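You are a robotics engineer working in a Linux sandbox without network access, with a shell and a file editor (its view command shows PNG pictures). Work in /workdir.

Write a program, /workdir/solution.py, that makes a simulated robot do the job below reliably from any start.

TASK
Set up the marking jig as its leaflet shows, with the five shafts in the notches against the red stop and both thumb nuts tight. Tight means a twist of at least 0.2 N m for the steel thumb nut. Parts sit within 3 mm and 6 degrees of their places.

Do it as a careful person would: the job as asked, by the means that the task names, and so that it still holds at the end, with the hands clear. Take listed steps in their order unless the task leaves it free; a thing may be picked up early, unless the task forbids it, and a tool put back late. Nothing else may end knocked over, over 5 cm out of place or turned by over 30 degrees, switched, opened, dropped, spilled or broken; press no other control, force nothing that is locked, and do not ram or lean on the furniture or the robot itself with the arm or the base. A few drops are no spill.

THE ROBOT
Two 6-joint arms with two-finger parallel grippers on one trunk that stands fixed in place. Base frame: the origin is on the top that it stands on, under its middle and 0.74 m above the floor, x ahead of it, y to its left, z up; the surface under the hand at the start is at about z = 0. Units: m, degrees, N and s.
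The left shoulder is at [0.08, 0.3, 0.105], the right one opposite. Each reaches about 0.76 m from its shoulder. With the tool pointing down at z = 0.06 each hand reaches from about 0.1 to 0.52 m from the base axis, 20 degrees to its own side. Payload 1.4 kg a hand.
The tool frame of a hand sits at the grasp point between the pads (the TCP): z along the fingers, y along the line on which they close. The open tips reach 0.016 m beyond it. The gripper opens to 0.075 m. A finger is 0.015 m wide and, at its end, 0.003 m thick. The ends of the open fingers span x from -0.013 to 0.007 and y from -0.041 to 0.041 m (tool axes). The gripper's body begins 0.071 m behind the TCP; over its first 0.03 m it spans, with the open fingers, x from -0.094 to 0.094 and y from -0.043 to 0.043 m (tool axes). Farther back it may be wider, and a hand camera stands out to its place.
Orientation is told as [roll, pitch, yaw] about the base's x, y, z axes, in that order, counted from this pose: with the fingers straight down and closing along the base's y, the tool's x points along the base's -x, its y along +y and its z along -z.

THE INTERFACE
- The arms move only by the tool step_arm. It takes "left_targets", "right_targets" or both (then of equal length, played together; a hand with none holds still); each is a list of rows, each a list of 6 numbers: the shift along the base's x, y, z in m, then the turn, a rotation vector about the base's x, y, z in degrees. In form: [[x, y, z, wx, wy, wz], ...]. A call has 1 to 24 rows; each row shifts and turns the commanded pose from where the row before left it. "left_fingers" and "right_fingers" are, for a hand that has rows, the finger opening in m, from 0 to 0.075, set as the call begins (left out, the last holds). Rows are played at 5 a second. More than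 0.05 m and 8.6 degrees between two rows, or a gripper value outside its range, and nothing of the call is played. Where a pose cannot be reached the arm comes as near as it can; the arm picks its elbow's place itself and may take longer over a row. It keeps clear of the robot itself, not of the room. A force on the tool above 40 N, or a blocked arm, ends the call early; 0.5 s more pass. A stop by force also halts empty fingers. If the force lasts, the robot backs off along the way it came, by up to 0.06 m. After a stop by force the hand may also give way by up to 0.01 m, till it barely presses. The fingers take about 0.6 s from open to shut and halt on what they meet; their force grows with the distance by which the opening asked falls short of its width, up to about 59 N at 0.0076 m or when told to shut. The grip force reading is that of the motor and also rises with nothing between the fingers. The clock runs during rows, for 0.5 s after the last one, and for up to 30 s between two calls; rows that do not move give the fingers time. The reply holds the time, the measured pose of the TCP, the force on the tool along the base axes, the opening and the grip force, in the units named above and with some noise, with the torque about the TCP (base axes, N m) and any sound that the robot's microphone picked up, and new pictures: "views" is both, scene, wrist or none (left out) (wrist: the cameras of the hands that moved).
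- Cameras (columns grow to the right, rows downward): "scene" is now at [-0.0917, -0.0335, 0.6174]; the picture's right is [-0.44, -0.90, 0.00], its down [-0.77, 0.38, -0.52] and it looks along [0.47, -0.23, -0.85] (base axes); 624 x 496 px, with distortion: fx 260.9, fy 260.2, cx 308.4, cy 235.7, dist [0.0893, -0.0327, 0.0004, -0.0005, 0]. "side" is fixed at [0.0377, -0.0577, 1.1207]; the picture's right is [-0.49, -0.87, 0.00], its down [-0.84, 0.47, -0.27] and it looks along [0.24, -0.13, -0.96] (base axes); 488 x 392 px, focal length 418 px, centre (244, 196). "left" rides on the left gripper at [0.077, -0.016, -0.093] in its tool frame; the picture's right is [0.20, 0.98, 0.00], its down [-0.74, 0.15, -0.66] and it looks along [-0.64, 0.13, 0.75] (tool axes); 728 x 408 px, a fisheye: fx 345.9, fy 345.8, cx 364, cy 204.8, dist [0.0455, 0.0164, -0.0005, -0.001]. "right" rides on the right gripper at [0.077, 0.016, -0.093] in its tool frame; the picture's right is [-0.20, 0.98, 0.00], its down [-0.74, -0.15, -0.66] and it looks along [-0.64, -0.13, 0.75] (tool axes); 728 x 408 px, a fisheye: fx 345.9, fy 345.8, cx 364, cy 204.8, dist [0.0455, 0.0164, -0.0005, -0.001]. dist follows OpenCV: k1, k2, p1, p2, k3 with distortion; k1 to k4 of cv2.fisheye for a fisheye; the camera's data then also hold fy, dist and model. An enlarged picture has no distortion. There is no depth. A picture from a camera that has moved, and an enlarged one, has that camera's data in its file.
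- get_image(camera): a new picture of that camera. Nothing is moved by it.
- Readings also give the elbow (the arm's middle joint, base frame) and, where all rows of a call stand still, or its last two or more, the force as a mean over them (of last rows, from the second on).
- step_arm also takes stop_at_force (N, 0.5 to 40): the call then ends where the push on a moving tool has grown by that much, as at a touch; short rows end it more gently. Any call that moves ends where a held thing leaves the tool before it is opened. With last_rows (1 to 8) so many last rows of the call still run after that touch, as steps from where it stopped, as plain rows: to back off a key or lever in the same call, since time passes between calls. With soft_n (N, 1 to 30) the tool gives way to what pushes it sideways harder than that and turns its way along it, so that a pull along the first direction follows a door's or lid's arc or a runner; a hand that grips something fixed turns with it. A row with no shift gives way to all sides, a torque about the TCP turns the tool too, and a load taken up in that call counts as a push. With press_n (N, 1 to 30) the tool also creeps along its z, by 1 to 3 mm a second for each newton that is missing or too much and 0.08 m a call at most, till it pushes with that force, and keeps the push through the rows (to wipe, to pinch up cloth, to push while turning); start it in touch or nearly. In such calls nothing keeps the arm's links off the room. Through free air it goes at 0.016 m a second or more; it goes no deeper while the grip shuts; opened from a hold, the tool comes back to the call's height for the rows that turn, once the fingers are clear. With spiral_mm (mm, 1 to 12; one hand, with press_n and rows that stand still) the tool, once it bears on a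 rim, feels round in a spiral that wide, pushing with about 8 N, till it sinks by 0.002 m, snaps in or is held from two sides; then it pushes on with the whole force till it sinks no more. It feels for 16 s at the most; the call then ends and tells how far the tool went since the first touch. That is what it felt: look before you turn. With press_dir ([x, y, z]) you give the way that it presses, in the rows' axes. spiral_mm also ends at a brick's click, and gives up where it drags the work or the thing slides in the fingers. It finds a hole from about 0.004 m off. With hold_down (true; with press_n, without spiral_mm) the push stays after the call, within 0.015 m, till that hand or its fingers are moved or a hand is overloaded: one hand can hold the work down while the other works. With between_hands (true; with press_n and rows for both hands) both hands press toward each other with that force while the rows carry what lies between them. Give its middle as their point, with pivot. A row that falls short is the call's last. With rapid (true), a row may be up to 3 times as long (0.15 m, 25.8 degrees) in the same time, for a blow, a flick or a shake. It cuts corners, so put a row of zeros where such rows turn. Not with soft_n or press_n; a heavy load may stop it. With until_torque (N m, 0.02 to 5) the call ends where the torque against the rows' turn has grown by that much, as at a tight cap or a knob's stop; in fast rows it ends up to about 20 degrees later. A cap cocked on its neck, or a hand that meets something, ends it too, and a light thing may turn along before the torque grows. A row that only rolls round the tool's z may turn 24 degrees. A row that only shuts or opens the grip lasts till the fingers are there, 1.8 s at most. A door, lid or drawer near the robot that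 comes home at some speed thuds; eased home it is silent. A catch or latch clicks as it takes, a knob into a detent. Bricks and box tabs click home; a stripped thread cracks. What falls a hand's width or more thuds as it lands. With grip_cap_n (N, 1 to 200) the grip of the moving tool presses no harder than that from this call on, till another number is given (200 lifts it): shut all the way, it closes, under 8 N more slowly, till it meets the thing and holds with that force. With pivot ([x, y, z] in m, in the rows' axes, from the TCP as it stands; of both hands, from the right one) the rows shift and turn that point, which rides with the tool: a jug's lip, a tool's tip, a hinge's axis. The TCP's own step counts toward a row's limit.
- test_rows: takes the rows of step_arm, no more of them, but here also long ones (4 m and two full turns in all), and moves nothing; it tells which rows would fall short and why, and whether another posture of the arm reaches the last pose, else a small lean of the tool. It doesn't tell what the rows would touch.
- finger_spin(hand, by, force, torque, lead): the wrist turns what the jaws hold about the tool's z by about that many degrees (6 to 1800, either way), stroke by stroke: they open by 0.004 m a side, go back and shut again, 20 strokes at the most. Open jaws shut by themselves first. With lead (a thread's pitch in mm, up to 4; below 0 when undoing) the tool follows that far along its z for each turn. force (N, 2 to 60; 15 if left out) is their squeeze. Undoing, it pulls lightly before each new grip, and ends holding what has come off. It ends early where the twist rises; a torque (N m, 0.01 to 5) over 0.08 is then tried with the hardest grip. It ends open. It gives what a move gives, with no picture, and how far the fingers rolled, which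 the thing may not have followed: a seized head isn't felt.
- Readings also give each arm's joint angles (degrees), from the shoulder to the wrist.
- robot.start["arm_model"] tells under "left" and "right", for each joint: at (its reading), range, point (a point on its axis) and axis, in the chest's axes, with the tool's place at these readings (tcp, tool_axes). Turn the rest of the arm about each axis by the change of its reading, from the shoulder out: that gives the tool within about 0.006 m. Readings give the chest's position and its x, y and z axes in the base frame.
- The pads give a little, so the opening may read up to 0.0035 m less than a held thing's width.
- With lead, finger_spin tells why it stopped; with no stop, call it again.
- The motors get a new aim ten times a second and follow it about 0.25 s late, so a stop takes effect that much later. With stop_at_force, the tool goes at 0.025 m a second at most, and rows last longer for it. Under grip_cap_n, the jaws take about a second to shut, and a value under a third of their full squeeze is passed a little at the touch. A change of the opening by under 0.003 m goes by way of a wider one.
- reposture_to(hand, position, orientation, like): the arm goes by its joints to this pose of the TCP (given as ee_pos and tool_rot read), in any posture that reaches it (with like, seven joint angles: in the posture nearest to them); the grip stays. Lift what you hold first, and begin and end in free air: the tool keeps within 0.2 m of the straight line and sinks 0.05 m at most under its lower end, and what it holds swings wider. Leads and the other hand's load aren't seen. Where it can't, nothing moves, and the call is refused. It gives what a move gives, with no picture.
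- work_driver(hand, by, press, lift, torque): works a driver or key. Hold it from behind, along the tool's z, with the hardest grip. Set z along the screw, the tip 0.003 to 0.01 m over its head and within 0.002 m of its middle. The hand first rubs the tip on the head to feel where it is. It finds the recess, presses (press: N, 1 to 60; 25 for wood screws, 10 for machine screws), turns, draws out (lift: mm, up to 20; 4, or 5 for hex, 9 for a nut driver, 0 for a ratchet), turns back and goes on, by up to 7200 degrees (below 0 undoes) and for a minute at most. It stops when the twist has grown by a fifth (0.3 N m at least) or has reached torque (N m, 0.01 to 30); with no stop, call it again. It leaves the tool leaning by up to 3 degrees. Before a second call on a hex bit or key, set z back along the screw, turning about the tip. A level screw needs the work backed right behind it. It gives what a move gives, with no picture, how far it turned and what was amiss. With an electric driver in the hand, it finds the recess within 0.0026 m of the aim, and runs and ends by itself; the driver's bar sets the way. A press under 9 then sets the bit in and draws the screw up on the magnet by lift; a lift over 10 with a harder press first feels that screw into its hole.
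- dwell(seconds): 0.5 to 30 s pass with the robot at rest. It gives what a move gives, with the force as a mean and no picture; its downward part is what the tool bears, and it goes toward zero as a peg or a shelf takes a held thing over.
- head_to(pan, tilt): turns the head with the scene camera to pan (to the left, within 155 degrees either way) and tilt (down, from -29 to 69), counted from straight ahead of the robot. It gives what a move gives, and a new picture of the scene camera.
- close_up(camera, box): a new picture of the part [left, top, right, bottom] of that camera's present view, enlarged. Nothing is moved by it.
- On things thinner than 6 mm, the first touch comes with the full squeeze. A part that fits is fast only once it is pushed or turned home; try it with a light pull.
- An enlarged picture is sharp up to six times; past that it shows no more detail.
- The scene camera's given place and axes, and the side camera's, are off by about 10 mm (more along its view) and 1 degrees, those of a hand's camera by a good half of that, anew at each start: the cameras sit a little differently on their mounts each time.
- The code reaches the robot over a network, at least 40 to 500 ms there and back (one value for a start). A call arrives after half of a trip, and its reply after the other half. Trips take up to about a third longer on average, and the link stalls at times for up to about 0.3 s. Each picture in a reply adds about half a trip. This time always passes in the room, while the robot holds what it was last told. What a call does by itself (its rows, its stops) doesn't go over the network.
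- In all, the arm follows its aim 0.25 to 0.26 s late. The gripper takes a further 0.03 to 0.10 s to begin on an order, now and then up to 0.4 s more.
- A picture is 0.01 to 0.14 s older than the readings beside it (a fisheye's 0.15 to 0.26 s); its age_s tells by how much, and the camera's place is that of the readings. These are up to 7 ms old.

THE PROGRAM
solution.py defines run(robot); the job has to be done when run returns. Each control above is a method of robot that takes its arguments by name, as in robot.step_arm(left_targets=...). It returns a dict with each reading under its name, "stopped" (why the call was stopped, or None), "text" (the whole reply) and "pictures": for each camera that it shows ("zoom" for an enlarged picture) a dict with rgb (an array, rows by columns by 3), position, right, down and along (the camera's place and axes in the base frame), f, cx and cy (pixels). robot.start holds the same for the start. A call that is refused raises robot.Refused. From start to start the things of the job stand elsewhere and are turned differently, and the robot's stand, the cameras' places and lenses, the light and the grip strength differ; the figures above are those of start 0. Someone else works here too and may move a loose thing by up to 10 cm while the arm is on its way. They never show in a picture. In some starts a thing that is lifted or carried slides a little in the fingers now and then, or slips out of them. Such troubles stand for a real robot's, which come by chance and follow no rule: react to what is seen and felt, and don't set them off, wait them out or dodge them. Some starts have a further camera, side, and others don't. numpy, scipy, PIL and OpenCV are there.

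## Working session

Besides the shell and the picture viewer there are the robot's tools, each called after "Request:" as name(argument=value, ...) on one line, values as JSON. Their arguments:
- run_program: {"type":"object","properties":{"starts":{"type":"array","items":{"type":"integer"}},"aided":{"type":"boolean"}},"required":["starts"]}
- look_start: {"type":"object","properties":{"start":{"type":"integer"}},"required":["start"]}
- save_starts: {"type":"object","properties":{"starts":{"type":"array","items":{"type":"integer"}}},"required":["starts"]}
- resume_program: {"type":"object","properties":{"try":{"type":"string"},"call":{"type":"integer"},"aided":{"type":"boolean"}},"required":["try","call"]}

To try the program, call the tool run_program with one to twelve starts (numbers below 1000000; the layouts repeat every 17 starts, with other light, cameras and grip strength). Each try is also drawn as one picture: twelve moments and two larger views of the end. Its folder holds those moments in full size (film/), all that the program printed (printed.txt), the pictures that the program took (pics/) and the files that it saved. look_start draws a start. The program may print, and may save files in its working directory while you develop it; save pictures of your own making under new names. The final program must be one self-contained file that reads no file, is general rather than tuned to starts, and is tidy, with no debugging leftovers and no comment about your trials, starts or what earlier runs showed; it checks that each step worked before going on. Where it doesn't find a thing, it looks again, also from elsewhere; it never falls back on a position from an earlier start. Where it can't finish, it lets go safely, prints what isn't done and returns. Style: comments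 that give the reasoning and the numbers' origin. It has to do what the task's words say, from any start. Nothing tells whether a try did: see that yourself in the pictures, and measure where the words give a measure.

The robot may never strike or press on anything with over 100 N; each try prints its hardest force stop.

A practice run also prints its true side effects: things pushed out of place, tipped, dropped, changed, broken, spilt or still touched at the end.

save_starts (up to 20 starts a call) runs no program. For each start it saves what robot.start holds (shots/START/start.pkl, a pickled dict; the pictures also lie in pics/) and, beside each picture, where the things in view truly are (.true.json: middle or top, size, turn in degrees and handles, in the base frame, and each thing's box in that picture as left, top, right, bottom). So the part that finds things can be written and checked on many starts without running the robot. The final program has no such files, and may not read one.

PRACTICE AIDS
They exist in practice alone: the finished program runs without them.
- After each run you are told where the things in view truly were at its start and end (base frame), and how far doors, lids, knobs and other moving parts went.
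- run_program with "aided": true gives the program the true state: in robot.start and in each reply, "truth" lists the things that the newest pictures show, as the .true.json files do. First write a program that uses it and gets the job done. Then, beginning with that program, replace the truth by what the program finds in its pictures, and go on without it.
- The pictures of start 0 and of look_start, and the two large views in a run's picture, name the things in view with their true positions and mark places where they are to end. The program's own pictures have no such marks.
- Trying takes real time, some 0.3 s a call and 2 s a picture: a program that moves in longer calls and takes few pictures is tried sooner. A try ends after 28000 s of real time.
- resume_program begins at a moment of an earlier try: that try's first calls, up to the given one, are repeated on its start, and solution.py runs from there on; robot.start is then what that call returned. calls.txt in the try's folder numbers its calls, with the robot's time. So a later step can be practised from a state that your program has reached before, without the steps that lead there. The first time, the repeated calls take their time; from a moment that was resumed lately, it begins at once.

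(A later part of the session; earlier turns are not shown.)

```bash
cd /workdir && cat src/j_move.py src/g_rig.py src/z_run.py
```

```text
# ---------------------------------------------------------------------------
# Getting about. One arm works at a time; the other is folded up out of the
# head's view.
# ---------------------------------------------------------------------------

FOLDED = np.array([0, -54, 102, 22, 0, 0]) * DEG
DRAWN_IN = np.array([0, -20, 110, 60, 0, 0]) * DEG    # the hand near its shoulder, a quarter of a metre up


def swivelled(posture, q):
    return np.r_[q[0], posture[1:5], q[5]]


def raised(hand, T, rise):
    """The posture with the tool rise over T. Higher up, the wrist's range makes it lean outward."""
    out = unit((T[:3, 3] - hand.arm.base) * [1, 1, 0])
    for lean in np.arange(0, 80, 2) * DEG:
        leaning = twisted(T, np.r_[rise * Z - 0.03 * lean * out, lean * np.cross(out, Z)])
        if hand.leeway(leaning)[:4].min() > -2 * DEG:
            break
    return hand.aim(leaning).clip(LOWEST - 3 * DEG, HIGHEST + [0, 0, 0, 3 * DEG, 0, DEG])


def plumb(hand, T, low, high):
    """The postures on the way from low over T to high over it."""
    return [raised(hand, T, rise) for rise in np.linspace(low, high, int(abs(high - low) / 0.025) + 2)]


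class Pilot:
    def __init__(self, bench):
        self.bench, self.rig = bench, bench.rig

    @staticmethod
    def outline(hand):
        """Points all over the hand and what it holds, in the tool's frame."""
        points = hand_points(10 * int(hand.width / MM / 10 + 1))
        return np.vstack([points, apply(hand.held.local, hand.held.shape.skin(6 * MM))]) if hand.held else points

    def safest(self, hand, ways):
        """The first of ways that is clear, else the clearest. Each is a way up, across and down.

        Till the hand has seen the bench it keeps farther off.
        """
        doubt = hand.motion(hand.T[:3, 3])[:3]
        margins = (3, 12 if np.trace(doubt @ self.rig.belief.P @ doubt.T) < (12 * MM) ** 2 else 25)
        terrain, rated = self.bench.terrain(), []
        for up, across, down in ways:
            postures = np.vstack([np.linspace(a, b, int(np.abs(b - a).max() / (2 * DEG)) + 2)
                                  for a, b in itertools.pairwise(up[-1:] + across + down[:1])])
            points = apply(hand.stand @ hand.arm.tool(postures + hand.errors[:6]), self.outline(hand))
            risks = [(terrain.room(points, margin).min(1) < margin * MM).sum() for margin in margins]
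            rated.append((risks, up[1:] + across + down))
            if not any(risks):
                break
        return hand.rows(min(rated, key=lambda way: way[0])[1])

    def climb(self, hand, T, height):
        """How far the tool must rise from T for its lowest point to be at height."""
        return max(height - apply(T, self.outline(hand))[:, 2].min(), 0)

    def travel(self, hand, T, rise, opening=None):
        """Up, across at the lowest height that is clear, and down to rise over T."""
        def ways():
            for height in np.arange(0.04, 0.2, 0.02):
                up = plumb(hand, hand.T, 0, self.climb(hand, hand.T, height))
                down = plumb(hand, T, max(self.climb(hand, T, height), rise), rise)
                yield up, [], down
            for posture in (DRAWN_IN, FOLDED):
                yield up, [swivelled(posture, q) for q in (up[-1], down[0])], down

        self.fold(*[other for other in self.rig.hands if other is not hand])
        if self.folded(hand):
            self.rig.play({hand: hand.rows([DRAWN_IN])}, opening)
        self.rig.play({hand: self.safest(hand, ways()) + [STILL]}, opening)
        hand.strain[:] = 0

    @staticmethod
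    def folded(hand):
        return np.abs(hand.q - FOLDED)[1:].max() < 12 * DEG

    def fold(self, *hands):
        def ways(hand):
            for posture, height in itertools.product((DRAWN_IN, FOLDED), np.arange(0.06, 0.2, 0.02)):
                up = plumb(hand, hand.T, 0, self.climb(hand, hand.T, height))
                yield up, [swivelled(posture, up[-1])], [posture, FOLDED]

        rows = {hand: self.safest(hand, ways(hand)) for hand in hands if not self.folded(hand)}
        if rows:
            self.rig.play(rows)


# ---------------------------------------------------------------------------
# The robot: its head and its two hands.
# ---------------------------------------------------------------------------

class Trouble(Exception):
    """A step did not go as it should."""


class Head(Carrier):
    def __init__(self, rig):
        # The task gives 10 mm, more along the view, and 1 degree.
        super().__init__(rig.belief, np.r_[np.array([10, 10, 20]) * MM, np.ones(3) * DEG])
        self.rig, self.read = rig, np.eye(4)

    def update(self):
        self.basis = carry_over(self.read[:3, :3], np.zeros(3))
        self.T = twisted(self.read, self.basis @ self.errors)

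    def overview(self, pan):
        """The bench in ten pictures, each enlarged some four times."""
        whole = self.rig.call("head_to", pan=pan, tilt=60)["pictures"]["scene"]
        self.read = camera_pose(whole)
        self.update()
        # From 22 degrees above the line of sight (the leaflet) to 27 below (the mast's foot).
        rows = np.linspace(*whole["cy"] + whole["f"] * np.tan(np.array([-22, 27]) * DEG), 3)
        columns = np.linspace(0, whole["rgb"].shape[1], 6)
        tiles = []
        for (top, bottom), (left, right) in itertools.product(*map(itertools.pairwise, (rows, columns))):
            box = [max(left - 8, 0), top - 6, min(right + 8, columns[-1]), bottom + 6]
            tiles.append(self.rig.close_up("scene", box))
        return Overview(tiles, self, inverse(self.read))


class Hand(Carrier):
    # The readings come from the motors, and the tool truly lies elsewhere. Pictures of fixed things
    # from many postures are met to 0.5 mm by errors of these sizes: the joints' offsets, their sag
    # under gravity, the place and tilt of the arm's base, and a rest that changes with the posture.
    SLACK = np.r_[np.full(3, 0.8 * MM), np.full(3, 0.15 * DEG)]
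    SIGMAS = np.r_[np.array([1.0, 1.2, 1.2, 3, 2.2, 2.4, 0.4, 0.4, 0.5, 0.5]) * DEG,
                   np.array([9, 9, 5]) * MM, DEG, DEG, SLACK]
    LEVERS = np.array([0.4, 0.25, 0.1, 0.1])    # the usual levers of gravity, joints two to five
    LAG = 0.2 * DEG                             # friction stops a joint about this far short of its aim
    SPRING = 0.4 / MM                           # N with which the tool pushes for the way by which it is held up
    BOX = [114, 0, 614, 408]                    # the part of the fisheye's picture around the fingers

    def __init__(self, rig, name, side):
        super().__init__(rig.belief, self.SIGMAS)
        self.rig, self.name, self.arm = rig, name, Arm(side)
        self.q = self.stand = self.width = None
        self.lag = np.zeros(6)        # how far each joint is behind its aim
        self.strain = np.zeros(6)     # how far the rows have run ahead of the tool since it last went freely
        self.nominal = None           # the camera's pose in the tool's frame, as given ...
        self.mount = None             # ... and as it truly is
        self.held = None

    def take(self, reply):
        R = Rotation.from_euler("xyz", reply[self.name + "_tool_rot"], degrees=True).as_matrix()
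        self.width = reply[self.name + "_grip_width"]
        self.arrive(pose(reply[self.name + "_ee_pos"], R) @ DOWN)

    def arrive(self, read):
        q = self.arm.joints(read)
        if self.q is not None:
            self.forget(1 - np.exp(-np.linalg.norm(q - self.q) / (30 * DEG)), self.SLACK)
            # The farther a joint went, the surer it is to trail by the usual amount.
            moved = q - self.q
            sure = np.minimum(np.abs(moved) / (2 * DEG), 1)
            self.lag = (1 - sure) * (self.lag - moved).clip(-2 * self.LAG, 2 * self.LAG) + sure * self.LAG * np.sign(moved)
        self.q = q
        self.update()

    def update(self):
        base = pose(self.arm.base)
        self.stand = twisted(base, np.r_[self.errors[10:15], 0]) @ inverse(base)
        self.T, joints = self.tool(self.q), self.arm.jacobian(self.q + self.errors[:6])
        tilts = carry_over(np.eye(3), self.T[:3, 3] - self.arm.base)[:, :5]
        self.basis = np.c_[joints, joints[:, 1:5] * self.loads(self.q), tilts, np.eye(6)]

    def loads(self, q):
        return -self.arm.jacobian(q)[2, 1:5] / self.LEVERS

    def tool(self, q):
        """Where the tool truly is when the joints read q."""
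        bent = q + self.errors[:6] + np.r_[0, self.errors[6:10] * self.loads(q), 0]
        return twisted(self.stand @ self.arm.tool(bent), self.errors[15:])

    def posture(self, T):
        """About what the joints read with the tool truly at T, or at each of a stack."""
        return self.arm.joints(inverse(self.stand) @ T) - self.errors[:6]

    def aim(self, T):
        """Just what the joints read with the tool truly at T."""
        q = rough = self.posture(T)
        for _ in range(3):
            q = q + rough - self.posture(self.tool(q))
        return q

    def leeway(self, T):
        """How far each joint is from an end of its range, as it reads and as it truly stands."""
        q = np.array([self.posture(T), self.arm.joints(T)])
        return np.minimum(q - LOWEST, HIGHEST - q).min(0)

    @property
    def solids(self):
        return [Solid(fingers_shape(round(self.width / MM)), self.T), Solid(SHAPES["palm"], self.T)]

    @property
    def trunk(self):
        """What stands on the bench of this arm, and its upper arm."""
        turret, upper = self.stand @ np.array(self.arm.links(self.q)[:2])
        return [Solid(SHAPES["foot"], self.stand @ pose(self.arm.base)),
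                Solid(SHAPES["turret"], turret), Solid(SHAPES["upper arm"], upper)]

    def rows(self, path, pace=1.0):
        """The rows that lead the readings from here through the postures of path.

        A row goes 40 mm and 7 degrees at most, times pace. A joint that is to move is
        given its lag on top, so that it moves as far as it should.
        """
        postures = [self.q]
        for q in path:
            start = postures[-1]
            probes = self.arm.tool(np.linspace(start, q, 9))
            steps = np.array([twist_to(a, b) for a, b in itertools.pairwise(probes)]).reshape(8, 2, 3)
            count = 8 * (np.linalg.norm(steps, axis=2) / [40 * MM, 7 * DEG]).max() / pace
            postures += list(np.linspace(start, q, int(count) + 2)[1:])
        aims, lead = [self.q + self.lag], self.lag
        for a, b in itertools.pairwise(postures):
            lead = lead + (self.LAG * np.sign(b - a) - lead) * np.minimum(np.abs(b - a) / (0.15 * DEG), 1)
            aims.append(b + lead)
        self.lag = aims[-1] - self.q
        return [(twist_to(a, b) / [1, 1, 1, DEG, DEG, DEG]).tolist()
                for a, b in itertools.pairwise(self.arm.tool(np.array(aims)))]

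    def line(self, T):
        """The postures on the straight way to the true pose T."""
        start = self.arm.tool(self.q)
        twist = twist_to(start, self.arm.tool(self.aim(T)))
        count = int(max(np.linalg.norm(twist[:3]) / (12 * MM), np.linalg.norm(twist[3:]) / (6 * DEG))) + 1
        return [self.arm.joints(twisted(start, twist * (k + 1) / count)) for k in range(count)]

    def play(self, rows, opening=None, **options):
        start = self.arm.tool(self.q)
        reply = self.rig.play({self: rows}, opening, **options)
        self.strain += np.sum(rows, 0) * [1, 1, 1, DEG, DEG, DEG] - twist_to(start, self.arm.tool(self.q))
        if "press_n" in options:
            self.strain[2] = -reply[self.name + "_ft_force"][2] / self.SPRING
        if reply["stopped"]:    # a stop takes the aim back to the tool
            self.strain[:] = 0
        return reply

    def relax(self):
        """Takes the aim back to where the tool has been held up, so that it does not spring on when freed."""
        count = int(max(np.abs(self.strain) / np.repeat([10 * MM, 3 * DEG], 3)))
        if count:
            self.play([(-self.strain / [1, 1, 1, DEG, DEG, DEG] / count).tolist()] * count + [STILL])

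    def slide(self, T, pace=1.0, **options):
        """Straight to T. The last row lets the arm come to rest."""
        return self.play(self.rows(self.line(T), pace) + [STILL], **options)

    def settle(self, T, within):
        """Straight to T, and on until the readings agree. A degree counts as 1.5 mm."""
        for _ in range(3):
            off = twist_to(self.T, T)
            if max(np.linalg.norm(off[:3]), np.linalg.norm(off[3:]) / DEG * 1.5 * MM) < within:
                return
            self.slide(T)
        if np.linalg.norm(self.T[:3, 3] - T[:3, 3]) > within + 6 * MM:
            raise Trouble(f"the {self.name} hand is held up")

    def grip(self, opening, **options):
        return self.play([STILL] * 3, opening, **options)

    def picture(self):
        picture = self.rig.close_up(self.name, self.BOX)
        if self.nominal is None:
            self.nominal = self.mount = inverse(self.arm.tool(self.q)) @ camera_pose(picture)
        self.arrive(camera_pose(picture) @ inverse(self.nominal))
        return picture

    def view(self):
        return View(self.picture(), self, self.mount)

    def calibrate(self):
        """Finds how the camera truly sits, from the outline of the fingers at two openings."""
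        # The task gives a good half of 10 mm and 1 degree, more along the view.
        fingers, doubt = np.eye(4), spread((5.5, 4.5, 6.5), 0.4)
        for opening in (WIDE, 0.04):
            self.grip(opening)
            view = View(self.picture(), Solid(None, np.eye(4)), self.nominal)
            seen = view.locate(fingers_shape(round(self.width / MM, 1)), fingers, doubt, [])
            if seen.support < 0.7:
                return False
            fingers, doubt = seen.T, seen.doubt
        self.mount = inverse(fingers) @ self.nominal
        return True


STILL = [0.0] * 6
WIDE = 0.075


class Rig:
    def __init__(self, robot):
        self.robot, self.belief = robot, Belief()
        self.head, self.hands = Head(self), [Hand(self, "left", 1), Hand(self, "right", -1)]
        for hand in self.hands:
            hand.take(robot.start)

    def call(self, control, **arguments):
        try:
            reply = getattr(self.robot, control)(**arguments)
        except self.robot.Refused as refusal:
            raise Trouble(f"{control} was refused: {refusal}") from None
        for hand in self.hands:
            hand.take(reply)
        return reply

    def close_up(self, camera, box):
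        return self.robot.close_up(camera=camera, box=[round(edge) for edge in box])["pictures"]["zoom"]

    def play(self, rows, opening=None, **options):
        """Plays each hand's rows, 24 to a call. A stop that was not asked for is Trouble."""
        count, reply = max(map(len, rows.values())), None
        for first in range(0, count, 24):
            arguments = dict(options)
            for hand, own in rows.items():
                arguments[hand.name + "_targets"] = (own + [STILL] * (count - len(own)))[first:first + 24]
                if opening is not None:
                    arguments[hand.name + "_fingers"] = float(np.clip(opening, 0, WIDE))
            reply = self.call("step_arm", **arguments)
            if reply["stopped"]:
                if not options:
                    raise Trouble(f"the move was stopped: {reply['stopped']}")
                break
        return reply


def run(robot):
    job = Job(robot)
    job.work()
    job.finish()
```

```bash
cd /workdir && cat src/h_bench.py
```

```text
# ---------------------------------------------------------------------------
# The bench: what lies on it, and where there is room.
# ---------------------------------------------------------------------------

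def disc(radius):
    return cv2.getStructuringElement(cv2.MORPH_ELLIPSE, (2 * radius + 1,) * 2)


class Terrain:
    """The heights over the bench in mm, one cell to the mm; 255 stands for a wall."""
    CORNER, SIZE = np.array([-0.25, -0.95]), np.array([1050, 1750])

    def __init__(self, solids, ground=None):
        self.maps = {0: np.zeros(self.SIZE, np.uint8) if ground is None else ground.copy()}
        for solid in solids:
            for planes, corners in zip(solid.shape.planes, solid.shape.corners):
                self.paint(planes @ inverse(solid.T), *self.cells(apply(solid.T, corners)))

    def cells(self, points):
        return [((points[..., k] - self.CORNER[k]) / MM + 0.5).clip(0, self.SIZE[k] - 1).astype(np.int32)
                for k in (0, 1)]

    def paint(self, planes, i, j):
        window = np.s_[i.min():i.max() + 1, j.min():j.max() + 1]
        x, y = (index * MM + corner for index, corner in zip(np.ogrid[window], self.CORNER))
        top, bottom = np.inf, -np.inf
        for a, b, c, d in np.unique(planes, axis=0):
            z = -(a * x + b * y + d) / (c if abs(c) > 1e-9 else 1e-9)
            top, bottom = (np.minimum(top, z), bottom) if c > -1e-9 else (top, np.maximum(bottom, z))
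        height = np.where(top > bottom, np.rint(top / MM), 0).clip(0, 255).astype(np.uint8)
        self.maps[0][window] = np.maximum(self.maps[0][window], height)

    def room(self, points, margin=0):
        """How high points are over all that lies within margin (mm) of them; a margin below 0 forgives."""
        if margin not in self.maps:
            self.maps[margin] = (cv2.dilate if margin > 0 else cv2.erode)(self.maps[0], disc(abs(margin)))
        heights = self.maps[margin][tuple(self.cells(points))]
        return np.where(heights == 255, -1, points[..., 2] - heights * MM)

    def bears(self, shape, T):
        """Whether a thing can rest at T: what it touches has to lie all around under its middle."""
        points = apply(T, shape.skin(4 * MM))
        touching = (points[self.room(points, 2) < 2.5 * MM, :2] - T[:2, 3]) / MM
        if not len(touching):
            return False
        return cv2.pointPolygonTest(cv2.convexHull(touching.astype(np.float32)), (0, 0), True) > -4


class Kind(NamedTuple):
    count: int
    colour: str
    turn: int             # degrees about the vertical after which its outline is the same again
    attitudes: tuple      # the ways it may lie: turns about its x and y in degrees, and what they cost


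UPRIGHT = ((0, 0, 0),)
KINDS = {    # in the order of the search: large things first, since small ones may lie on them
    "plate": Kind(1, "dark", 180, UPRIGHT),
    "board": Kind(1, "pale", 180, UPRIGHT),
    "rack": Kind(1, "pale", 180, UPRIGHT),
    "leaflet": Kind(2, "pale", 360, UPRIGHT),
    "bar": Kind(1, "brass", 180, UPRIGHT),
    "stop": Kind(1, "red", 180, ((0, 0, 0), (90, 0, 0.03))),
    "rail": Kind(2, "steel", 180, ((0, 0, 0), (90, 0, 0.03), (-90, 0, 0.03))),
    "shaft": Kind(5, "steel", 180, ((0, 90, 0), (0, 78, 0.04), (0, 102, 0.04))),
    "sleeve": Kind(2, "brass", 180, ((0, 0, 0), (0, 90, 0.02))),
    "nut": Kind(2, "steel", 360, ((0, 0, 0), (0, 180, 0), (0, 28, 0.05), (0, 56, 0.02), (0, 90, 0.02),
                                 (0, 122, 0.05), (0, 150, 0.05))),
    "dowel": Kind(2, "steel", 180, ((0, 0, 0), (0, 90, 0.02))),
}
FIXTURES = ("plate", "board", "rack", "leaflet")
RODS = ("shaft", "sleeve", "nut", "dowel")
SOCKETS = {    # where things are kept: 10 mm deep in holes, over pegs, in the rack's notches
    **{("plate", kind): [seat.T for seat in SEATS if seat.kind == kind] for kind in KINDS},
    ("board", "dowel"): [pose(np.array([x, y, 21]) * MM) for x, y in BOARD_HOLES],
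    ("board", "nut"): [pose(np.array([x, y, 23.5]) * MM) for x, y in BOARD_HOLES + [(0, -28), (0, 28)]],
    ("board", "sleeve"): [pose(np.array([x, y, 29.5]) * MM) for x, y in BOARD_HOLES + [(0, -28), (0, 28)]],
    ("rack", "shaft"): [pose(np.array([x, 0, 20]) * MM) @ turned(0, np.pi / 2) for x in NOTCHES],
}
MAST = Solid(SHAPES["mast"], pose())


@functools.cache
def attitudes(kind):
    """The costs and poses in which kind may lie on the bench. From one to the next, its ends move by 4 mm."""
    found, turn_range = [], KINDS[kind].turn * DEG
    for roll, pitch, cost in KINDS[kind].attitudes:
        attitude = turned(1, pitch * DEG) @ turned(0, roll * DEG)
        corners = apply(attitude, SHAPES[kind].hull)
        attitude[2, 3] = 0 if kind in FIXTURES else -corners[:, 2].min()
        count = int(turn_range * np.linalg.norm(corners[:, :2], axis=1).max() / (4 * MM))
        headings = np.linspace(0, turn_range, count, endpoint=False)
        if kind in RODS and pitch % 180 == 0:
            headings = [0]
        elif kind == "leaflet":    # it faces its reader
            headings = headings[np.cos(headings) > 0.97]
        found += [(cost, turned(2, heading) @ attitude) for heading in headings]
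    return found


class Bench:
    def __init__(self, rig):
        self.rig, self.belief = rig, rig.belief
        self.things = []
        self.mistakes = []    # what a near look did not bear out
        self.failures = []    # each hand and pose of the tool at which something went wrong
        self.clutter = np.zeros(Terrain.SIZE, np.uint8)    # the heights of all that has no model
        self.stale = True     # whether things may no longer be as they are believed to be

    def all(self, *kinds):
        return [thing for thing in self.things if thing.kind in kinds]

    @property
    def plate(self):
        if not self.all("plate"):
            raise Trouble("the plate is not in sight")
        return self.all("plate")[0]

    @property
    def robot(self):
        return [MAST] + [solid for hand in self.rig.hands for solid in hand.trunk + hand.solids]

    def but(self, *bodies):
        """All that can hide something, but for these."""
        robot = [solid for hand in self.rig.hands for solid in hand.solids + hand.trunk[1:]]
        return [thing for thing in self.things if thing not in bodies] + robot

    def terrain(self, *without):
        standing = [thing for thing in self.things if thing not in without and thing.parent not in self.rig.hands]
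        turrets = [Solid(SHAPES["sweep"], hand.stand @ pose(hand.arm.base)) for hand in self.rig.hands]
        return Terrain(standing + turrets + [MAST], self.clutter)

    @property
    def loose(self):
        return [thing for thing in self.things if thing.kind not in FIXTURES and not thing.seat]

    def on_plate(self, part):
        points = apply(inverse(self.plate.T) @ part.T, part.shape.skin(4 * MM))
        return (np.abs(points[:, :2]) < np.array([118, 63]) * MM).all(1).any()

    def burdens(self, part):
        """The loose things that part would take along if it were lifted."""
        points = apply(part.T, part.shape.skin(3 * MM))
        points = np.vstack([points + rise * MM * Z for rise in (5, 10, 16, 24)])
        return [other for other in self.loose if other is not part and other.at[2] > part.at[2] + MM
                and np.linalg.norm(other.at - part.at) < other.shape.reach + part.shape.reach
                and other.shape.distance(apply(inverse(other.T), points)).min() < -1.5 * MM]

    def add(self, body, doubt):
        self.things.append(body)
        self.belief.enrol(body, doubt)

    def remove(self, body):
        self.things.remove(body)
        self.belief.drop(body)

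    def disbelieve(self, body):
        self.mistakes.append(Body(body.kind, body.T))
        self.remove(body)

    def sight(self, view, body, need=0.6, jump=None):
        """Looks for body near its place. If the picture bears it out, the belief learns from that.

        With jump, a covariance, it may also have slipped or been moved. In a wide search some
        pose always fits by chance, the more so for a small thing, so it has to fit much better.
        """
        doubt, others = self.belief.between(body, view.carrier), self.but(body)
        seen = view.locate(body.shape, body.T, doubt, others)
        if jump is not None and seen.support < 0.85:
            far = view.locate(body.shape, body.T, doubt + jump, others)
            if far.support > max(seen.support + 0.1 + 2 / (far.count + 1), 0.55):
                self.belief.rehang(body, body.parent, jump)
                seen, doubt = far, doubt + jump
        if seen.support >= need:
            self.belief.learn(body, view.carrier, twist_to(body.T, seen.T), doubt, seen.doubt)
        return seen

    def identify(self, view, nut):
        """From afar a nut looks much the same whichever way up it is. So from near, every way is tried.

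        Its faces are circles, which two tilts show alike, so the way believed so far has a lead.
        """
        held = nut.parent is view.carrier
        doubt = self.belief.between(nut, view.carrier) + spread(2 if held else (7, 7, 2), 9)
        ways = [pose(nut.at) @ turned(2, heading * DEG) @ turned(1, tilt * DEG)
                for _, tilt, _ in KINDS["nut"].attitudes for heading in range(0, 360, 30 if tilt % 180 else 360)]
        others, found = self.but(nut), []
        for T in [nut.T] + [T for T in ways if not held or abs(T[:3, 2] @ view.carrier.T[:3, 1]) < 0.3]:
            seen = view.locate(nut.shape, T, doubt, others, tries=2000, keep=2)
            same = seen.T[:3, 2] @ nut.T[:3, 2] > np.cos(12 * DEG)
            found.append((seen.merit - 3 / (seen.count + 1) + (0.09 if held else 0.05) * same, seen.T, same))
        if DEBUG: DEBUG('identify', found)
        _, T, same = max(found, key=lambda way: way[0])
        if not same:
            nut.T = T
            self.belief.rehang(nut, nut.parent, spread(2, 6))

    def orient(self, view, target):
        """Fixes a hand's camera by what it sees of the bench. False if that is not as it should be.

        One thing alone may fit in a wrong pose, so all are first sought as one rigid scene.
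        """
        hand = view.carrier
        near = [thing for thing in self.things if thing is not hand.held and thing.kind != "leaflet"
                and np.linalg.norm(thing.at - hand.T[:3, 3]) < 0.2 + thing.shape.reach]
        votes = {thing: view.samples(thing.shape, thing.T, self.but(thing))[3].sum() for thing in near}
        near = sorted((thing for thing in near if votes[thing] > 6), key=votes.get, reverse=True)
        if sum(votes[thing] for thing in near if thing is not target or thing.kind == "plate") < 25:
            return True
        scenery, largest = view.scenery(near, self.but()), near[0]
        # If the scene is not found, the arm gets a share of its first doubt back; but loose things may have moved.
        for share in (0, 0.1, 1) if largest.kind in FIXTURES else (0, 0.1):
            self.belief.loosen(hand, share * np.diag(hand.SIGMAS ** 2))
            doubt = self.belief.between(largest, hand) + spread(1.2, 0.3)
            seen = view.locate(scenery, largest.T, doubt, [], keep=6)
            fit = view.score(view.edge_maps(3), *view.samples(scenery, seen.T, [])[1:3])
            if DEBUG: DEBUG('orient', share, fit, seen, twist_to(largest.T, seen.T), near)
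            if fit > 0.5 and seen.surprise < 3.8 + share:
                self.belief.learn(largest, hand, twist_to(largest.T, seen.T), doubt, seen.doubt)
                for thing in near[:3]:
                    if thing is not target and votes[thing] > 12:
                        self.stale |= self.sight(view, thing, 0.62).support < 0.25
                return True
        return False

    def sketches(self, view, kind, strange):
        """Slides drawings of kind over the pixels of its colour. Returns scores, costs and poses."""
        shape, spec, maps = SHAPES[kind], KINDS[kind], view.edge_maps(4)
        coloured = cv2.dilate(view.colours[spec.colour].astype(np.uint8), disc(4))
        coloured &= 1 - cv2.erode(view.shadow(self.all(kind) + self.robot), disc(8))
        if kind != "leaflet":    # a small thing can lean against the foot of a wall or a leaflet
            coloured &= 1 - cv2.erode(view.colours["vast"] | view.shadow(self.all("leaflet")), np.ones((81, 81)))
        # Other things lie on a fixture, and the sides of steel mirror the bench.
        filled = coloured | view.colours["other"] & (kind in FIXTURES) | ~view.covered & (kind == "leaflet")
        pixels = np.argwhere(coloured[::4, ::4])[:, ::-1] * 4
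        patches = pixels // int(0.26 * view.f) @ [1, 1000]    # within 15 degrees a drawing hardly changes
        found = []
        for patch, (cost, attitude) in itertools.product(np.unique(patches), attitudes(kind)):
            spots = pixels[patches == patch]
            middle = spots.mean(0, keepdims=True)
            T = pose(view.ground(middle, attitude[2, 3])[0], attitude[:3, :3])
            core = view.project(apply(T, shape.core))[0] - middle
            spots = spots[view.read(filled, spots + core[:, None]).mean(0) > (0.8 if kind in FIXTURES else 0.5)]
            if len(spots):
                _, drawing, normals = view.ballot(shape, T, [], 60)
                if not len(drawing):
                    continue
                scores = view.score(maps, drawing + (spots - middle)[:, None], normals) - cost
                # Print is full of edges too, but has no bare bench around it.
                corners = cv2.convexHull((drawing - middle).astype(np.float32))[:, 0]
                scores -= 0.4 * view.read(strange, spots + (corners + 14 * unit(corners))[:, None]).mean(0)
                best = np.argsort(-scores)[:12]
                found += zip(scores[best], itertools.repeat(cost), view.ground(spots[best], T[2, 3]),
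                             itertools.repeat(T[:3, :3]))
        return [(cost, pose(*where)) for _, cost, *where in sorted(found, key=lambda sketch: -sketch[0])[:3000]]

    def guesses(self, view, kind, terrain, strange):
        """Distinct poses in which a thing of this kind may lie, each with its cost and its covariance."""
        taken, guesses, apart = [], [], (25 if kind in FIXTURES else 9) * MM
        for cost, T in self.sketches(view, kind, strange):
            near = [other for other in taken if np.linalg.norm(other[:3, 3] - T[:3, 3]) < apart]
            if len(near) > 2 or any(np.trace(other[:3, :3].T @ T[:3, :3]) > 2.97 for other in near):
                continue
            taken.append(T)
            rests = [T] if kind in FIXTURES else self.rests(view, kind, T, terrain)
            if kind not in FIXTURES + RODS and len(rests) and rests[0][2, 3] > T[2, 3] + 3 * MM:
                # A long part may have just one end on something.
                guesses.append((cost + 0.04, shifted(T, (rests[0] - T)[:3, 3] / 2), spread((50, 50, 6), 7)))
            for rested in rests:
                if cost > 0.03:    # it leans on something
                    doubt = spread((50, 50, 4), 8)
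                else:
                    doubt = spread((50, 50, 1 if rested[2, 3] > T[2, 3] else 0.5),
                                   (3, 3, 5) if kind in RODS else (0.4, 0.4, 3))
                guesses.append((cost, rested, doubt))
                if kind == "plate":
                    guesses.append((cost, rested @ turned(2, np.pi), doubt))
            if len(taken) >= (6 if kind in FIXTURES else 12) * KINDS[kind].count:
                break
        for holder in self.things:
            for T in SOCKETS.get((holder.kind, kind), []):
                guesses.append((-0.12 if kind == "dowel" else -0.03, holder.T @ T, spread((1.5, 1, 0.5), 1)))
        return guesses

    def rests(self, view, kind, T, terrain):
        """The poses on the line of sight to T at which a thing comes to lie on what is there already."""
        rise = (view.T[:3, 3] - T[:3, 3]) / (view.T[2, 3] - T[2, 3])
        poses = shifted(np.tile(T, (45, 1, 1)), np.arange(45)[:, None] * MM * rise)
        free = terrain.room(apply(poses, SHAPES[kind].skin(4 * MM)), -2).min(1) > -0.5 * MM
        return poses[free & np.r_[True, ~free[:-1]]]

    def fit(self, view, kind, T, doubt):
        """The Sighting of a thing that an overview's drawing has put at T."""
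        body = Body(kind, T)
        self.add(body, doubt)
        doubt, others = self.belief.between(body, view.carrier), self.but(body)
        self.remove(body)
        starts = [T]
        if kind in FIXTURES:    # it lies within 4 mm of that line of sight, but the camera's height is unsure
            sight = np.r_[unit(T[:3, 3] - view.T[:3, 3]), 0, 0, 0]
            across = (np.diag([1, 1, 1, 0, 0, 0]) - np.outer(sight, sight)) / (4 * MM) ** 2
            starts = view.search(body.shape, T, np.linalg.inv(np.linalg.inv(doubt) + across), others)[0]
        return max((view.refine(body.shape, start, T, doubt, others, 5) for start in starts),
                   key=lambda seen: seen.merit)

    def discover(self, view, kind):
        """Adds the things of this kind that are still unknown, as far as the overview shows them."""
        shape, terrain, known, fits = SHAPES[kind], Terrain(self.things), len(self.all(kind)), []
        strange = view.colours["other"] & ~self.explained(view, 3)
        for cost, T, doubt in self.guesses(view, kind, terrain, strange):
            seen = self.fit(view, kind, T, doubt)
            covers = view.shadow([Solid(shape, seen.T)])
            if seen.support < 0.3 or kind != "leaflet" and view.covered[covers > 0].mean() < 0.9:
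                continue
            # A look-alike within some other thing borrows known edges, or has more of that thing around it.
            fresh = view.score(view.edge_maps(4), *view.ballot(shape, seen.T, self.but(), 60)[1:])
            x, y, w, h = cv2.boundingRect(covers)
            window = np.s_[max(y - 9, 0):y + h + 9, max(x - 9, 0):x + w + 9]
            around = cv2.dilate(covers[window], disc(8)) > cv2.dilate(covers[window], disc(4))
            cost += 0.5 * strange[window][around].mean()
            cost += 0.15 * (1 - seen.count / len(view.samples(shape, seen.T, [])[0]))    # for what is hidden
            cost += 0.12 * sum(wrong.kind == kind and misfit(wrong, seen.T) < 7 * MM for wrong in self.mistakes)
            if kind not in FIXTURES and not terrain.bears(shape, seen.T):
                cost += 0.15
            fits.append(((seen.merit + fresh) / 2 - cost, seen, T, doubt, covers > 0))
        for score, seen, T, doubt, covers in sorted(fits, key=lambda fit: -fit[0]):
            twin = view.shadow(self.all(kind))[covers].mean() > 0.35
            if DEBUG and not twin: DEBUG('found', kind, score, seen)
            if score > 0.45 and not twin and len(self.all(kind)) < KINDS[kind].count:
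                body = Body(kind, T)
                self.add(body, doubt)
                before = self.belief.between(body, view.carrier)
                seen = view.refine(shape, seen.T, T, before, self.but(body), 2)
                self.belief.learn(body, view.carrier, twist_to(T, seen.T), before, seen.doubt)
                view.erase(*view.samples(shape, body.T, self.but(body))[1:3])
        if known < len(self.all(kind)) < KINDS[kind].count:    # those just found may have crowded out the rest
            self.discover(view, kind)

    def explained(self, view, rim):
        """The pixels within rim of a known thing, or within 20 mm of the robot, which is known less well."""
        robot = cv2.dilate(view.shadow(self.robot), np.ones((57, 57)))
        return (cv2.dilate(view.shadow(self.things), disc(rim)) | robot) > 0

    def survey(self, view, kinds=KINDS):
        """Checks what is known against an overview, and seeks in it what is missing."""
        for kind in kinds:
            gone = []
            for thing in self.all(kind):
                if not thing.parent:    # what sits in the jig is half hidden; that is checked from near
                    seen = self.sight(view, thing, 0.5, spread((6, 6, 0.3), (0.2, 0.2, 3)))
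                    if seen.support < 0.45 and seen.count > 12:
                        gone.append(thing)
                        self.remove(thing)
            riders = [thing for thing in self.things if thing.parent in gone]
            self.things = [thing for thing in self.things if thing not in riders]
            if len(self.all(kind)) < KINDS[kind].count:
                self.discover(view, kind)
            for rider in riders:
                if self.all(kind):
                    rider.parent = self.all(kind)[0]
                    self.things.append(rider)
                else:
                    self.belief.drop(rider)

    def chart(self, view):
        """Maps all that is not bench and has no model, as high as it could be and still look like this."""
        other = cv2.dilate(view.colours["other"].astype(np.uint8), disc(3)) | ~view.covered
        strange = (view.colours["other"] & ~self.explained(view, 6)).astype(np.uint8)
        strange = cv2.morphologyEx(strange, cv2.MORPH_OPEN, disc(3))
        cells = np.moveaxis(np.indices((*Terrain.SIZE // 5, 1)), 0, -1)[:, :, 0]
        points = (5 * cells + [2, 2, 0]) * MM + [*Terrain.CORNER, 0]
        heights, standing = np.zeros(cells.shape[:2], np.uint8), None
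        for z in range(0, 260, 10):
            pixels = view.project(points + z * MM * Z)[0]
            if z <= 20:    # the sides of a low steel thing do not show, only its top
                heights[view.read(strange, pixels) > 0] = 35
            standing = view.read(strange, pixels) if z == 0 else standing & view.read(other, pixels)
            heights[standing > 0] = min(max(z + 10, 35), 255)
        self.clutter = cv2.dilate(np.kron(heights, np.ones((5, 5), np.uint8)), disc(4))
DEBUG = None
```

```bash
cd /workdir && cat src/i_plan.py src/d_belief.py
```

```text
# ---------------------------------------------------------------------------
# Planning: which hand takes a part, how, and whether it has to be put down on
# the way, to turn it over or to pass it to the other hand.
# ---------------------------------------------------------------------------

class Grip(NamedTuple):
    width: float     # mm
    spots: list      # the point of the part (x, z) that is held, the point of the pad (x, z) on it, the cost

    @property
    def opening(self):
        return (self.width + 2 * GAP) * MM


DEEP, TIP = (-1, 8), (1, 12)
GRIPS = {
    "dowel": Grip(8, [((0, 10), DEEP, 0), ((0, 12), TIP, 0.4), ((0, 10), (1, 13.5), 1),
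                      ((0, 10), (-2, 14), 1.2)]),
    "sleeve": Grip(18, [((0, 7), DEEP, 0), ((0, 5), (-1, 9.5), 0.1), ((0, 7), TIP, 0.5)]),
    "nut": Grip(26, [((0, 4), (0, 9), 0), ((0, 3), (0, 11.5), 0.3), ((0, 2), (3, 11.5), 0.5),
                     ((0, 2), (-2, 12), 0.5)]),
    "shaft": Grip(12, [((0, along), (1, depth), (along / 30) ** 2 + 0.2 * (depth - 11.5))
                       for along in (0, 12, 24, 36) for depth in (11.5, 13)]),
    # A long part that is held off its middle tries to turn in the pads.
    "stop": Grip(15, [((along, 3), DEEP, (along / 25) ** 2) for along in (0, -15, 15, -30, 30)]),
    "rail": Grip(16, [((along, height), DEEP, (along / 25) ** 2 + 0.1 * (height + 0.5))
                      for along in (0, -16, 16, -32, 32) for height in (-0.5, 2.5)]),
    "bar": Grip(20, [((along, height), (1, 11.5), (along / 25) ** 2 + 0.3 * height)
                     for along in (0, -15, 15, -30, 30) for height in (0, 2)]),
}
GAP = 5    # mm between a pad and the part, as the fingers come and go


@functools.cache
def holds(kind):
    """The tool's poses in a part's frame, their costs, and the turns that leave the part as it is."""
    poses, costs = [], []
    for angle, ((x, z), (u, w), cost) in itertools.product(np.arange(-180, 180, 7.5), GRIPS[kind].spots):
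        poses.append(pose((x * MM, 0, z * MM)) @ turned(1, angle * DEG) @ DOWN @ pose((-u * MM, 0, -w * MM)))
        costs.append(cost)
    turns = turned(2, np.arange(0, 360, 15 if kind in RODS else 180) * DEG)
    if kind not in ("nut", "rail", "bar"):
        turns = np.concatenate([turns, turns @ turned(0, np.pi)])
    return np.array(poses), np.array(costs), turns


@functools.cache
def hand_points(opening):
    return np.vstack([fingers_shape(opening).skin(5 * MM), SHAPES["palm"].skin(16 * MM),
                      SHAPES["camera"].skin(16 * MM)])


def levelled(kind, T):
    """A rod is the same after any turn about its axis: this turns its y level."""
    return T @ turned(2, np.arctan2(T[2, 1], T[2, 0])) if kind in RODS else T


class Leg(NamedTuple):
    cost: float
    hand: Hand
    part: Body
    grip: np.ndarray      # the tool's pose in the part's frame
    goal: np.ndarray      # the part's pose when it is let go
    topple: np.ndarray    # how it then moves by itself on the bench; None if the goal is its seat


def sweeps(costs):
    """From the costs at each heading (the last axis but one), the worst on clockwise strokes of 0 to 12 headings."""
    return np.maximum.accumulate([np.roll(costs, steps, -2) for steps in range(13)])


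class Planner:
    LEG = 2.0    # what one more leg costs, where a lean of 40 degrees costs 1

    def __init__(self, bench, part):
        self.bench, self.part, self.kind, self.hands = bench, part, part.kind, bench.rig.hands
        self.terrain = bench.terrain(part)

    def rate(self, hand, tools, rise):
        """The cost of each pose of the tool; it must be reached from rise above."""
        costs, width = np.full(len(tools), np.inf), GRIPS[self.kind].width
        # The fingers come straight down, so they must close nearly level.
        some = np.flatnonzero((tools[:, 2, 2] < -np.cos(54 * DEG)) & (np.abs(tools[:, 2, 1]) < np.sin(18 * DEG)))
        q = hand.posture(tools[some])
        leeway = np.minimum(hand.leeway(tools[some]), hand.leeway(shifted(tools[some], rise * Z))).min(1)
        costs[some] = ((np.arccos(-tools[some, 2, 2].clip(-1, 1)) / (40 * DEG)) ** 2 + 8 * tools[some, 2, 1] ** 2
                       + 0.6 * np.maximum(1 - leeway / (8 * DEG), 0) ** 2 + 0.05 * q[:, 5] ** 2)
        costs[some[leeway < 0]] = np.inf
        # What went wrong once may have been chance. The oftener it did, the more another way is sought.
        costs += 0.25 * sum((np.linalg.norm(tools[:, :3, 3] - T[:3, 3], axis=1) < 25 * MM)
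                            & ((tools[:, :3, :3] * T[:3, :3]).sum((1, 2)) > 1 + 2 * np.cos(25 * DEG))
                            for which, T in self.bench.failures if which is hand) ** 2
        corners = np.vstack([fingers_shape(width).hull, SHAPES["palm"].hull, SHAPES["camera"].hull])
        some = np.flatnonzero(costs < np.inf)
        costs[some[self.terrain.room(apply(tools[some], corners), 2).min(1) < 0.9 * MM]] = np.inf
        some = np.flatnonzero(costs < np.inf)
        points = apply(tools[some], hand_points(width + 2 * GAP))
        for margin, cost in ((12, 0.2), (6, 0.8), (2, np.inf)):
            tight = self.terrain.room(points, margin).min(1) < 0.9 * MM
            some, points = some[tight], points[tight]
            costs[some] += cost
        return costs

    def fits(self, hand, tool):
        """Whether a pose of the tool that has changed a little since it was planned will still do."""
        points = apply(tool, hand_points(GRIPS[self.kind].width + GAP))
        return hand.leeway(tool).min() > -3 * DEG and self.terrain.room(points, -1).min() > -MM

    def table(self, T, rise):
        """The tool's poses on a part at T, by heading and hold, and their costs for each hand."""
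        poses, _, turns = holds(self.kind)
        tools = levelled(self.kind, T) @ turns[:, None] @ poses
        return tools, np.array([self.rate(hand, tools.reshape(-1, 4, 4), rise).reshape(tools.shape[:2])
                                for hand in self.hands])

    def options(self, T, rise, turning=False):
        """For each hand and hold, the least cost of holding the part at T, and the tool's pose for that."""
        tools, costs = self.table(T, rise)
        if turning:
            costs = sweeps(costs)[2]
        return costs.min(1), tools[costs.argmin(1), np.arange(tools.shape[1])]

    def stroke(self, T):
        """The hand, its grip and the angle for turning a nut at T."""
        tools, costs = self.table(T, 0)
        # The shorter a stroke, the more of them it takes.
        costs = sweeps(costs + holds(self.kind)[1])[1:] + 6 / np.arange(1, 13)[:, None, None, None]
        best = np.unravel_index(costs.argmin(), costs.shape)
        if costs[best] == np.inf:
            raise Trouble("no hand can turn the nut")
        return self.hands[best[1]], inverse(T) @ tools[best[2:]], (best[0] + 1) * 15 * DEG

    def spots(self):
        """Free places on the bench: two for both hands and two for each."""
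        free = cv2.distanceTransform((self.bench.terrain().maps[0] == 0).astype(np.uint8), cv2.DIST_L2, 5)
        spots = np.array([(x, y, 0) for x in np.arange(0.1, 0.5, 0.01) for y in np.arange(-0.55, 0.5, 0.01)])
        radii = np.array([np.linalg.norm(spots - hand.arm.base, axis=1) for hand in self.hands])
        awkward = np.maximum(np.abs(radii - 0.33) - 0.1, 0)
        room = np.minimum(free[tuple(self.terrain.cells(spots))] * MM, 0.07)
        chosen = []
        for merit in (room - awkward.max(0), room - awkward[0], room - awkward[1]) * 2:
            for spot in chosen:
                merit = np.where(np.linalg.norm(spots - spot, axis=1) < 0.06, -1, merit)
            chosen.append(spots[merit.argmax()])
        return chosen

    def stations(self):
        """Poses in which the part may be let go on the bench, each with that in which it ends."""
        shape, found = self.part.shape, []
        for spot, (tilt, ends) in itertools.product(self.spots(), RESTS.get(self.kind, [(0, 0)])):
            round_ = self.kind in RODS and tilt % 180 == 0
            for heading in [0] if round_ else range(0, 360 if self.kind == "nut" else 180, 30):
                pair = [turned(2, heading * DEG) @ turned(1, angle * DEG) for angle in (tilt, ends)]
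                pair = [shifted(T, spot - apply(T, shape.hull)[:, 2].min() * Z) for T in pair]
                if self.terrain.room(apply(pair[0], shape.skin(6 * MM)), 12).min() > -MM:
                    found.append(pair)
        return found

    def picks(self):
        return self.options(self.part.T, 25 * MM)

    def arrival(self, seat):
        return self.options(self.bench.plate.T @ seat.T, (seat.travel + 8) * MM, seat.kind == "nut")

    def leg(self, drops, onward, topples):
        """The best first leg to one of drops, from where it costs onward to the end."""
        totals = self.picks[0] + holds(self.kind)[1] + np.array([costs for costs, _ in drops]) + onward[:, None, None]
        drop, side, hold = np.unravel_index(totals.argmin(), totals.shape)
        grip = inverse(self.part.T) @ self.picks[1][side, hold]
        goal = drops[drop][1][side, hold] @ inverse(grip)
        return Leg(totals.min(), self.hands[side], self.part, grip, goal, topples[drop])

    def direct(self, seat):
        return self.leg([self.arrival(seat)], np.zeros(1), [None])

    def roundabout(self, seat=None):
        """The first leg of the cheapest way over up to three stations; with no seat, of the way to any."""
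        if self.picks[0].min() == np.inf or not self.stations:
            return Leg(np.inf, None, self.part, None, None, None)
        drops = [self.options(T, 15 * MM) for T, _ in self.stations]
        onward = np.zeros(len(drops))
        if seat:
            again = np.array([drop[0] if np.allclose(T, ends) else self.options(ends, 25 * MM)[0]
                              for drop, (T, ends) in zip(drops, self.stations)]) + holds(self.kind)[1] + self.LEG
            between = np.array([(again + costs).min((1, 2)) for costs, _ in drops]).T
            onward = (again + self.arrival(seat)[0]).min((1, 2))
            for _ in range(2):
                onward = np.minimum(onward, (between + onward).min(1))
        return self.leg(drops, onward, [ends @ inverse(T) for T, ends in self.stations])

    def aside(self, hand):
        """The leg that puts down what hand holds, however it has come to lie in the fingers."""
        grip, legs = inverse(self.part.local), []
        for T, ends in self.stations:
            goals = T @ holds(self.kind)[2]
            costs = self.rate(hand, goals @ grip, 15 * MM)
            legs.append(Leg(costs.min(), hand, self.part, grip, goals[costs.argmin()], ends @ inverse(T)))
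        # Failing all else, it goes down as it hangs.
        spot = min(self.spots(), key=lambda spot: abs(np.linalg.norm(spot - hand.arm.base) - 0.33))
        tool = shifted(turned(2, np.arctan2(*(spot - hand.arm.base)[1::-1])) @ DOWN, spot)
        depth = max(-apply(tool @ self.part.local, self.part.shape.hull)[:, 2].min(), 18 * MM)
        legs.append(Leg(1e3, hand, self.part, grip, shifted(tool, depth * Z) @ self.part.local, np.eye(4)))
        return min(legs, key=lambda leg: leg.cost)


# The tilts at which a rod may be let go, and at which it then ends. A sleeve rights itself from 30 degrees. A nut's
# centre of mass lies 2.5 mm toward its head: it rights itself from 32, and from under 118 falls onto hub and rim.
RESTS = {"dowel": [(0, 0), (90, 90)], "sleeve": [(0, 0), (18, 0), (90, 90)], "shaft": [(90, 90)],
         "nut": [(0, 0), (18, 0), (104, 58), (180, 180)]}


# ---------------------------------------------------------------------------
# Belief: one Kalman filter over the poses of all things and over the errors of
# the head and the arms. A picture tells where a thing is from a camera; the
# filter shares that out, so every look also calibrates the arm that took it.
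# ---------------------------------------------------------------------------

class Belief:
    SIZE = 240    # room for two arms, the head and some thirty things

    def __init__(self):
        self.P = np.zeros((self.SIZE, self.SIZE))
        self.members = []

    def enrol(self, member, doubt):
        """Gives member this covariance, and no ties to what was known before."""
        if member not in self.members:
            taken = [i for other in self.members for i in other.slots]
            member.slots = np.setdiff1d(np.arange(self.SIZE), taken)[:len(doubt)]
            self.members.append(member)
        self.P[member.slots] = self.P[:, member.slots] = 0
        self.loosen(member, doubt)

    def drop(self, member):
        self.members.remove(member)

    def loosen(self, member, doubt):
        self.P[np.ix_(member.slots, member.slots)] += doubt

    def rehang(self, body, parent, doubt):
        """From now on body rides on parent (None: the bench), give or take doubt (base axes)."""
        T, motion = body.T, body.motion(body.at)
        if parent:
            motion = motion - parent.motion(body.at)
        body.parent, body.T = parent, T
        into = carry_over(body.frame[:3, :3].T, np.zeros(3))
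        change = np.eye(self.SIZE)
        change[body.slots] = into @ motion
        self.P = change @ self.P @ change.T
        self.loosen(body, into @ doubt @ into.T)

    def between(self, body, carrier):
        """The covariance of body's pose as carrier has it."""
        link = body.motion(body.at) - carrier.motion(body.at)
        return link @ self.P @ link.T

    def learn(self, body, carrier, twist, before, after):
        """Takes in that body lies twist off, with its covariance down from before to after."""
        link = body.motion(body.at) - carrier.motion(body.at)
        gain = self.P @ link.T @ np.linalg.inv(before)
        self.P -= gain @ (before - after) @ gain.T
        self.P = (self.P + self.P.T) / 2
        change = gain @ twist
        for member in self.members:
            member.nudge(change[member.slots])


class Body:
    """A thing with a shape. It stands on the bench or rides on a parent: a hand or another body."""

    def __init__(self, kind, T, parent=None):
        self.kind, self.shape, self.parent = kind, SHAPES[kind], parent
        self.T, self.slots = T, None
        self.seat = None    # the seat in the jig in which it has been seen to sit

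    @property
    def frame(self):
        return self.parent.T if self.parent else np.eye(4)

    @property
    def T(self):
        return self.frame @ self.local

    @T.setter
    def T(self, T):
        self.local = inverse(self.frame) @ T

    @property
    def at(self):
        return self.T[:3, 3]

    def nudge(self, change):
        self.local = twisted(self.local, change)

    def motion(self, point):
        """The twist that each of the filter's numbers gives to this body, taken at point."""
        motion = self.parent.motion(point) if self.parent else np.zeros((6, Belief.SIZE))
        motion[:, self.slots] += carry_over(self.frame[:3, :3], point - self.at)
        return motion


class Solid(NamedTuple):
    """A part of the robot: it hides things and is in the way, but is not looked for."""
    shape: Shape
    T: np.ndarray


class Carrier:
    """What a camera rides on. update() sets its true pose T, and the basis: how T moves with its errors."""

    def __init__(self, belief, sigmas):
        self.belief, self.errors = belief, np.zeros(len(sigmas))
        self.T, self.basis = np.eye(4), np.zeros((6, len(sigmas)))
        belief.enrol(self, np.diag(np.square(sigmas)))

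    def update(self):
        raise NotImplementedError

    def nudge(self, change):
        self.errors += change
        self.update()

    def motion(self, point):
        motion = np.zeros((6, Belief.SIZE))
        motion[:, self.slots] = carry_over(np.eye(3), point - self.T[:3, 3]) @ self.basis
        return motion

    def forget(self, share, sigmas):
        """The last errors (as many as sigmas) belong to one posture: a move loses a share of them."""
        slots, kept = self.slots[-len(sigmas):], np.sqrt(1 - share)
        self.errors[-len(sigmas):] *= kept
        self.belief.P[slots] *= kept
        self.belief.P[:, slots] *= kept
        self.belief.P[slots, slots] += share * np.square(sigmas)
```

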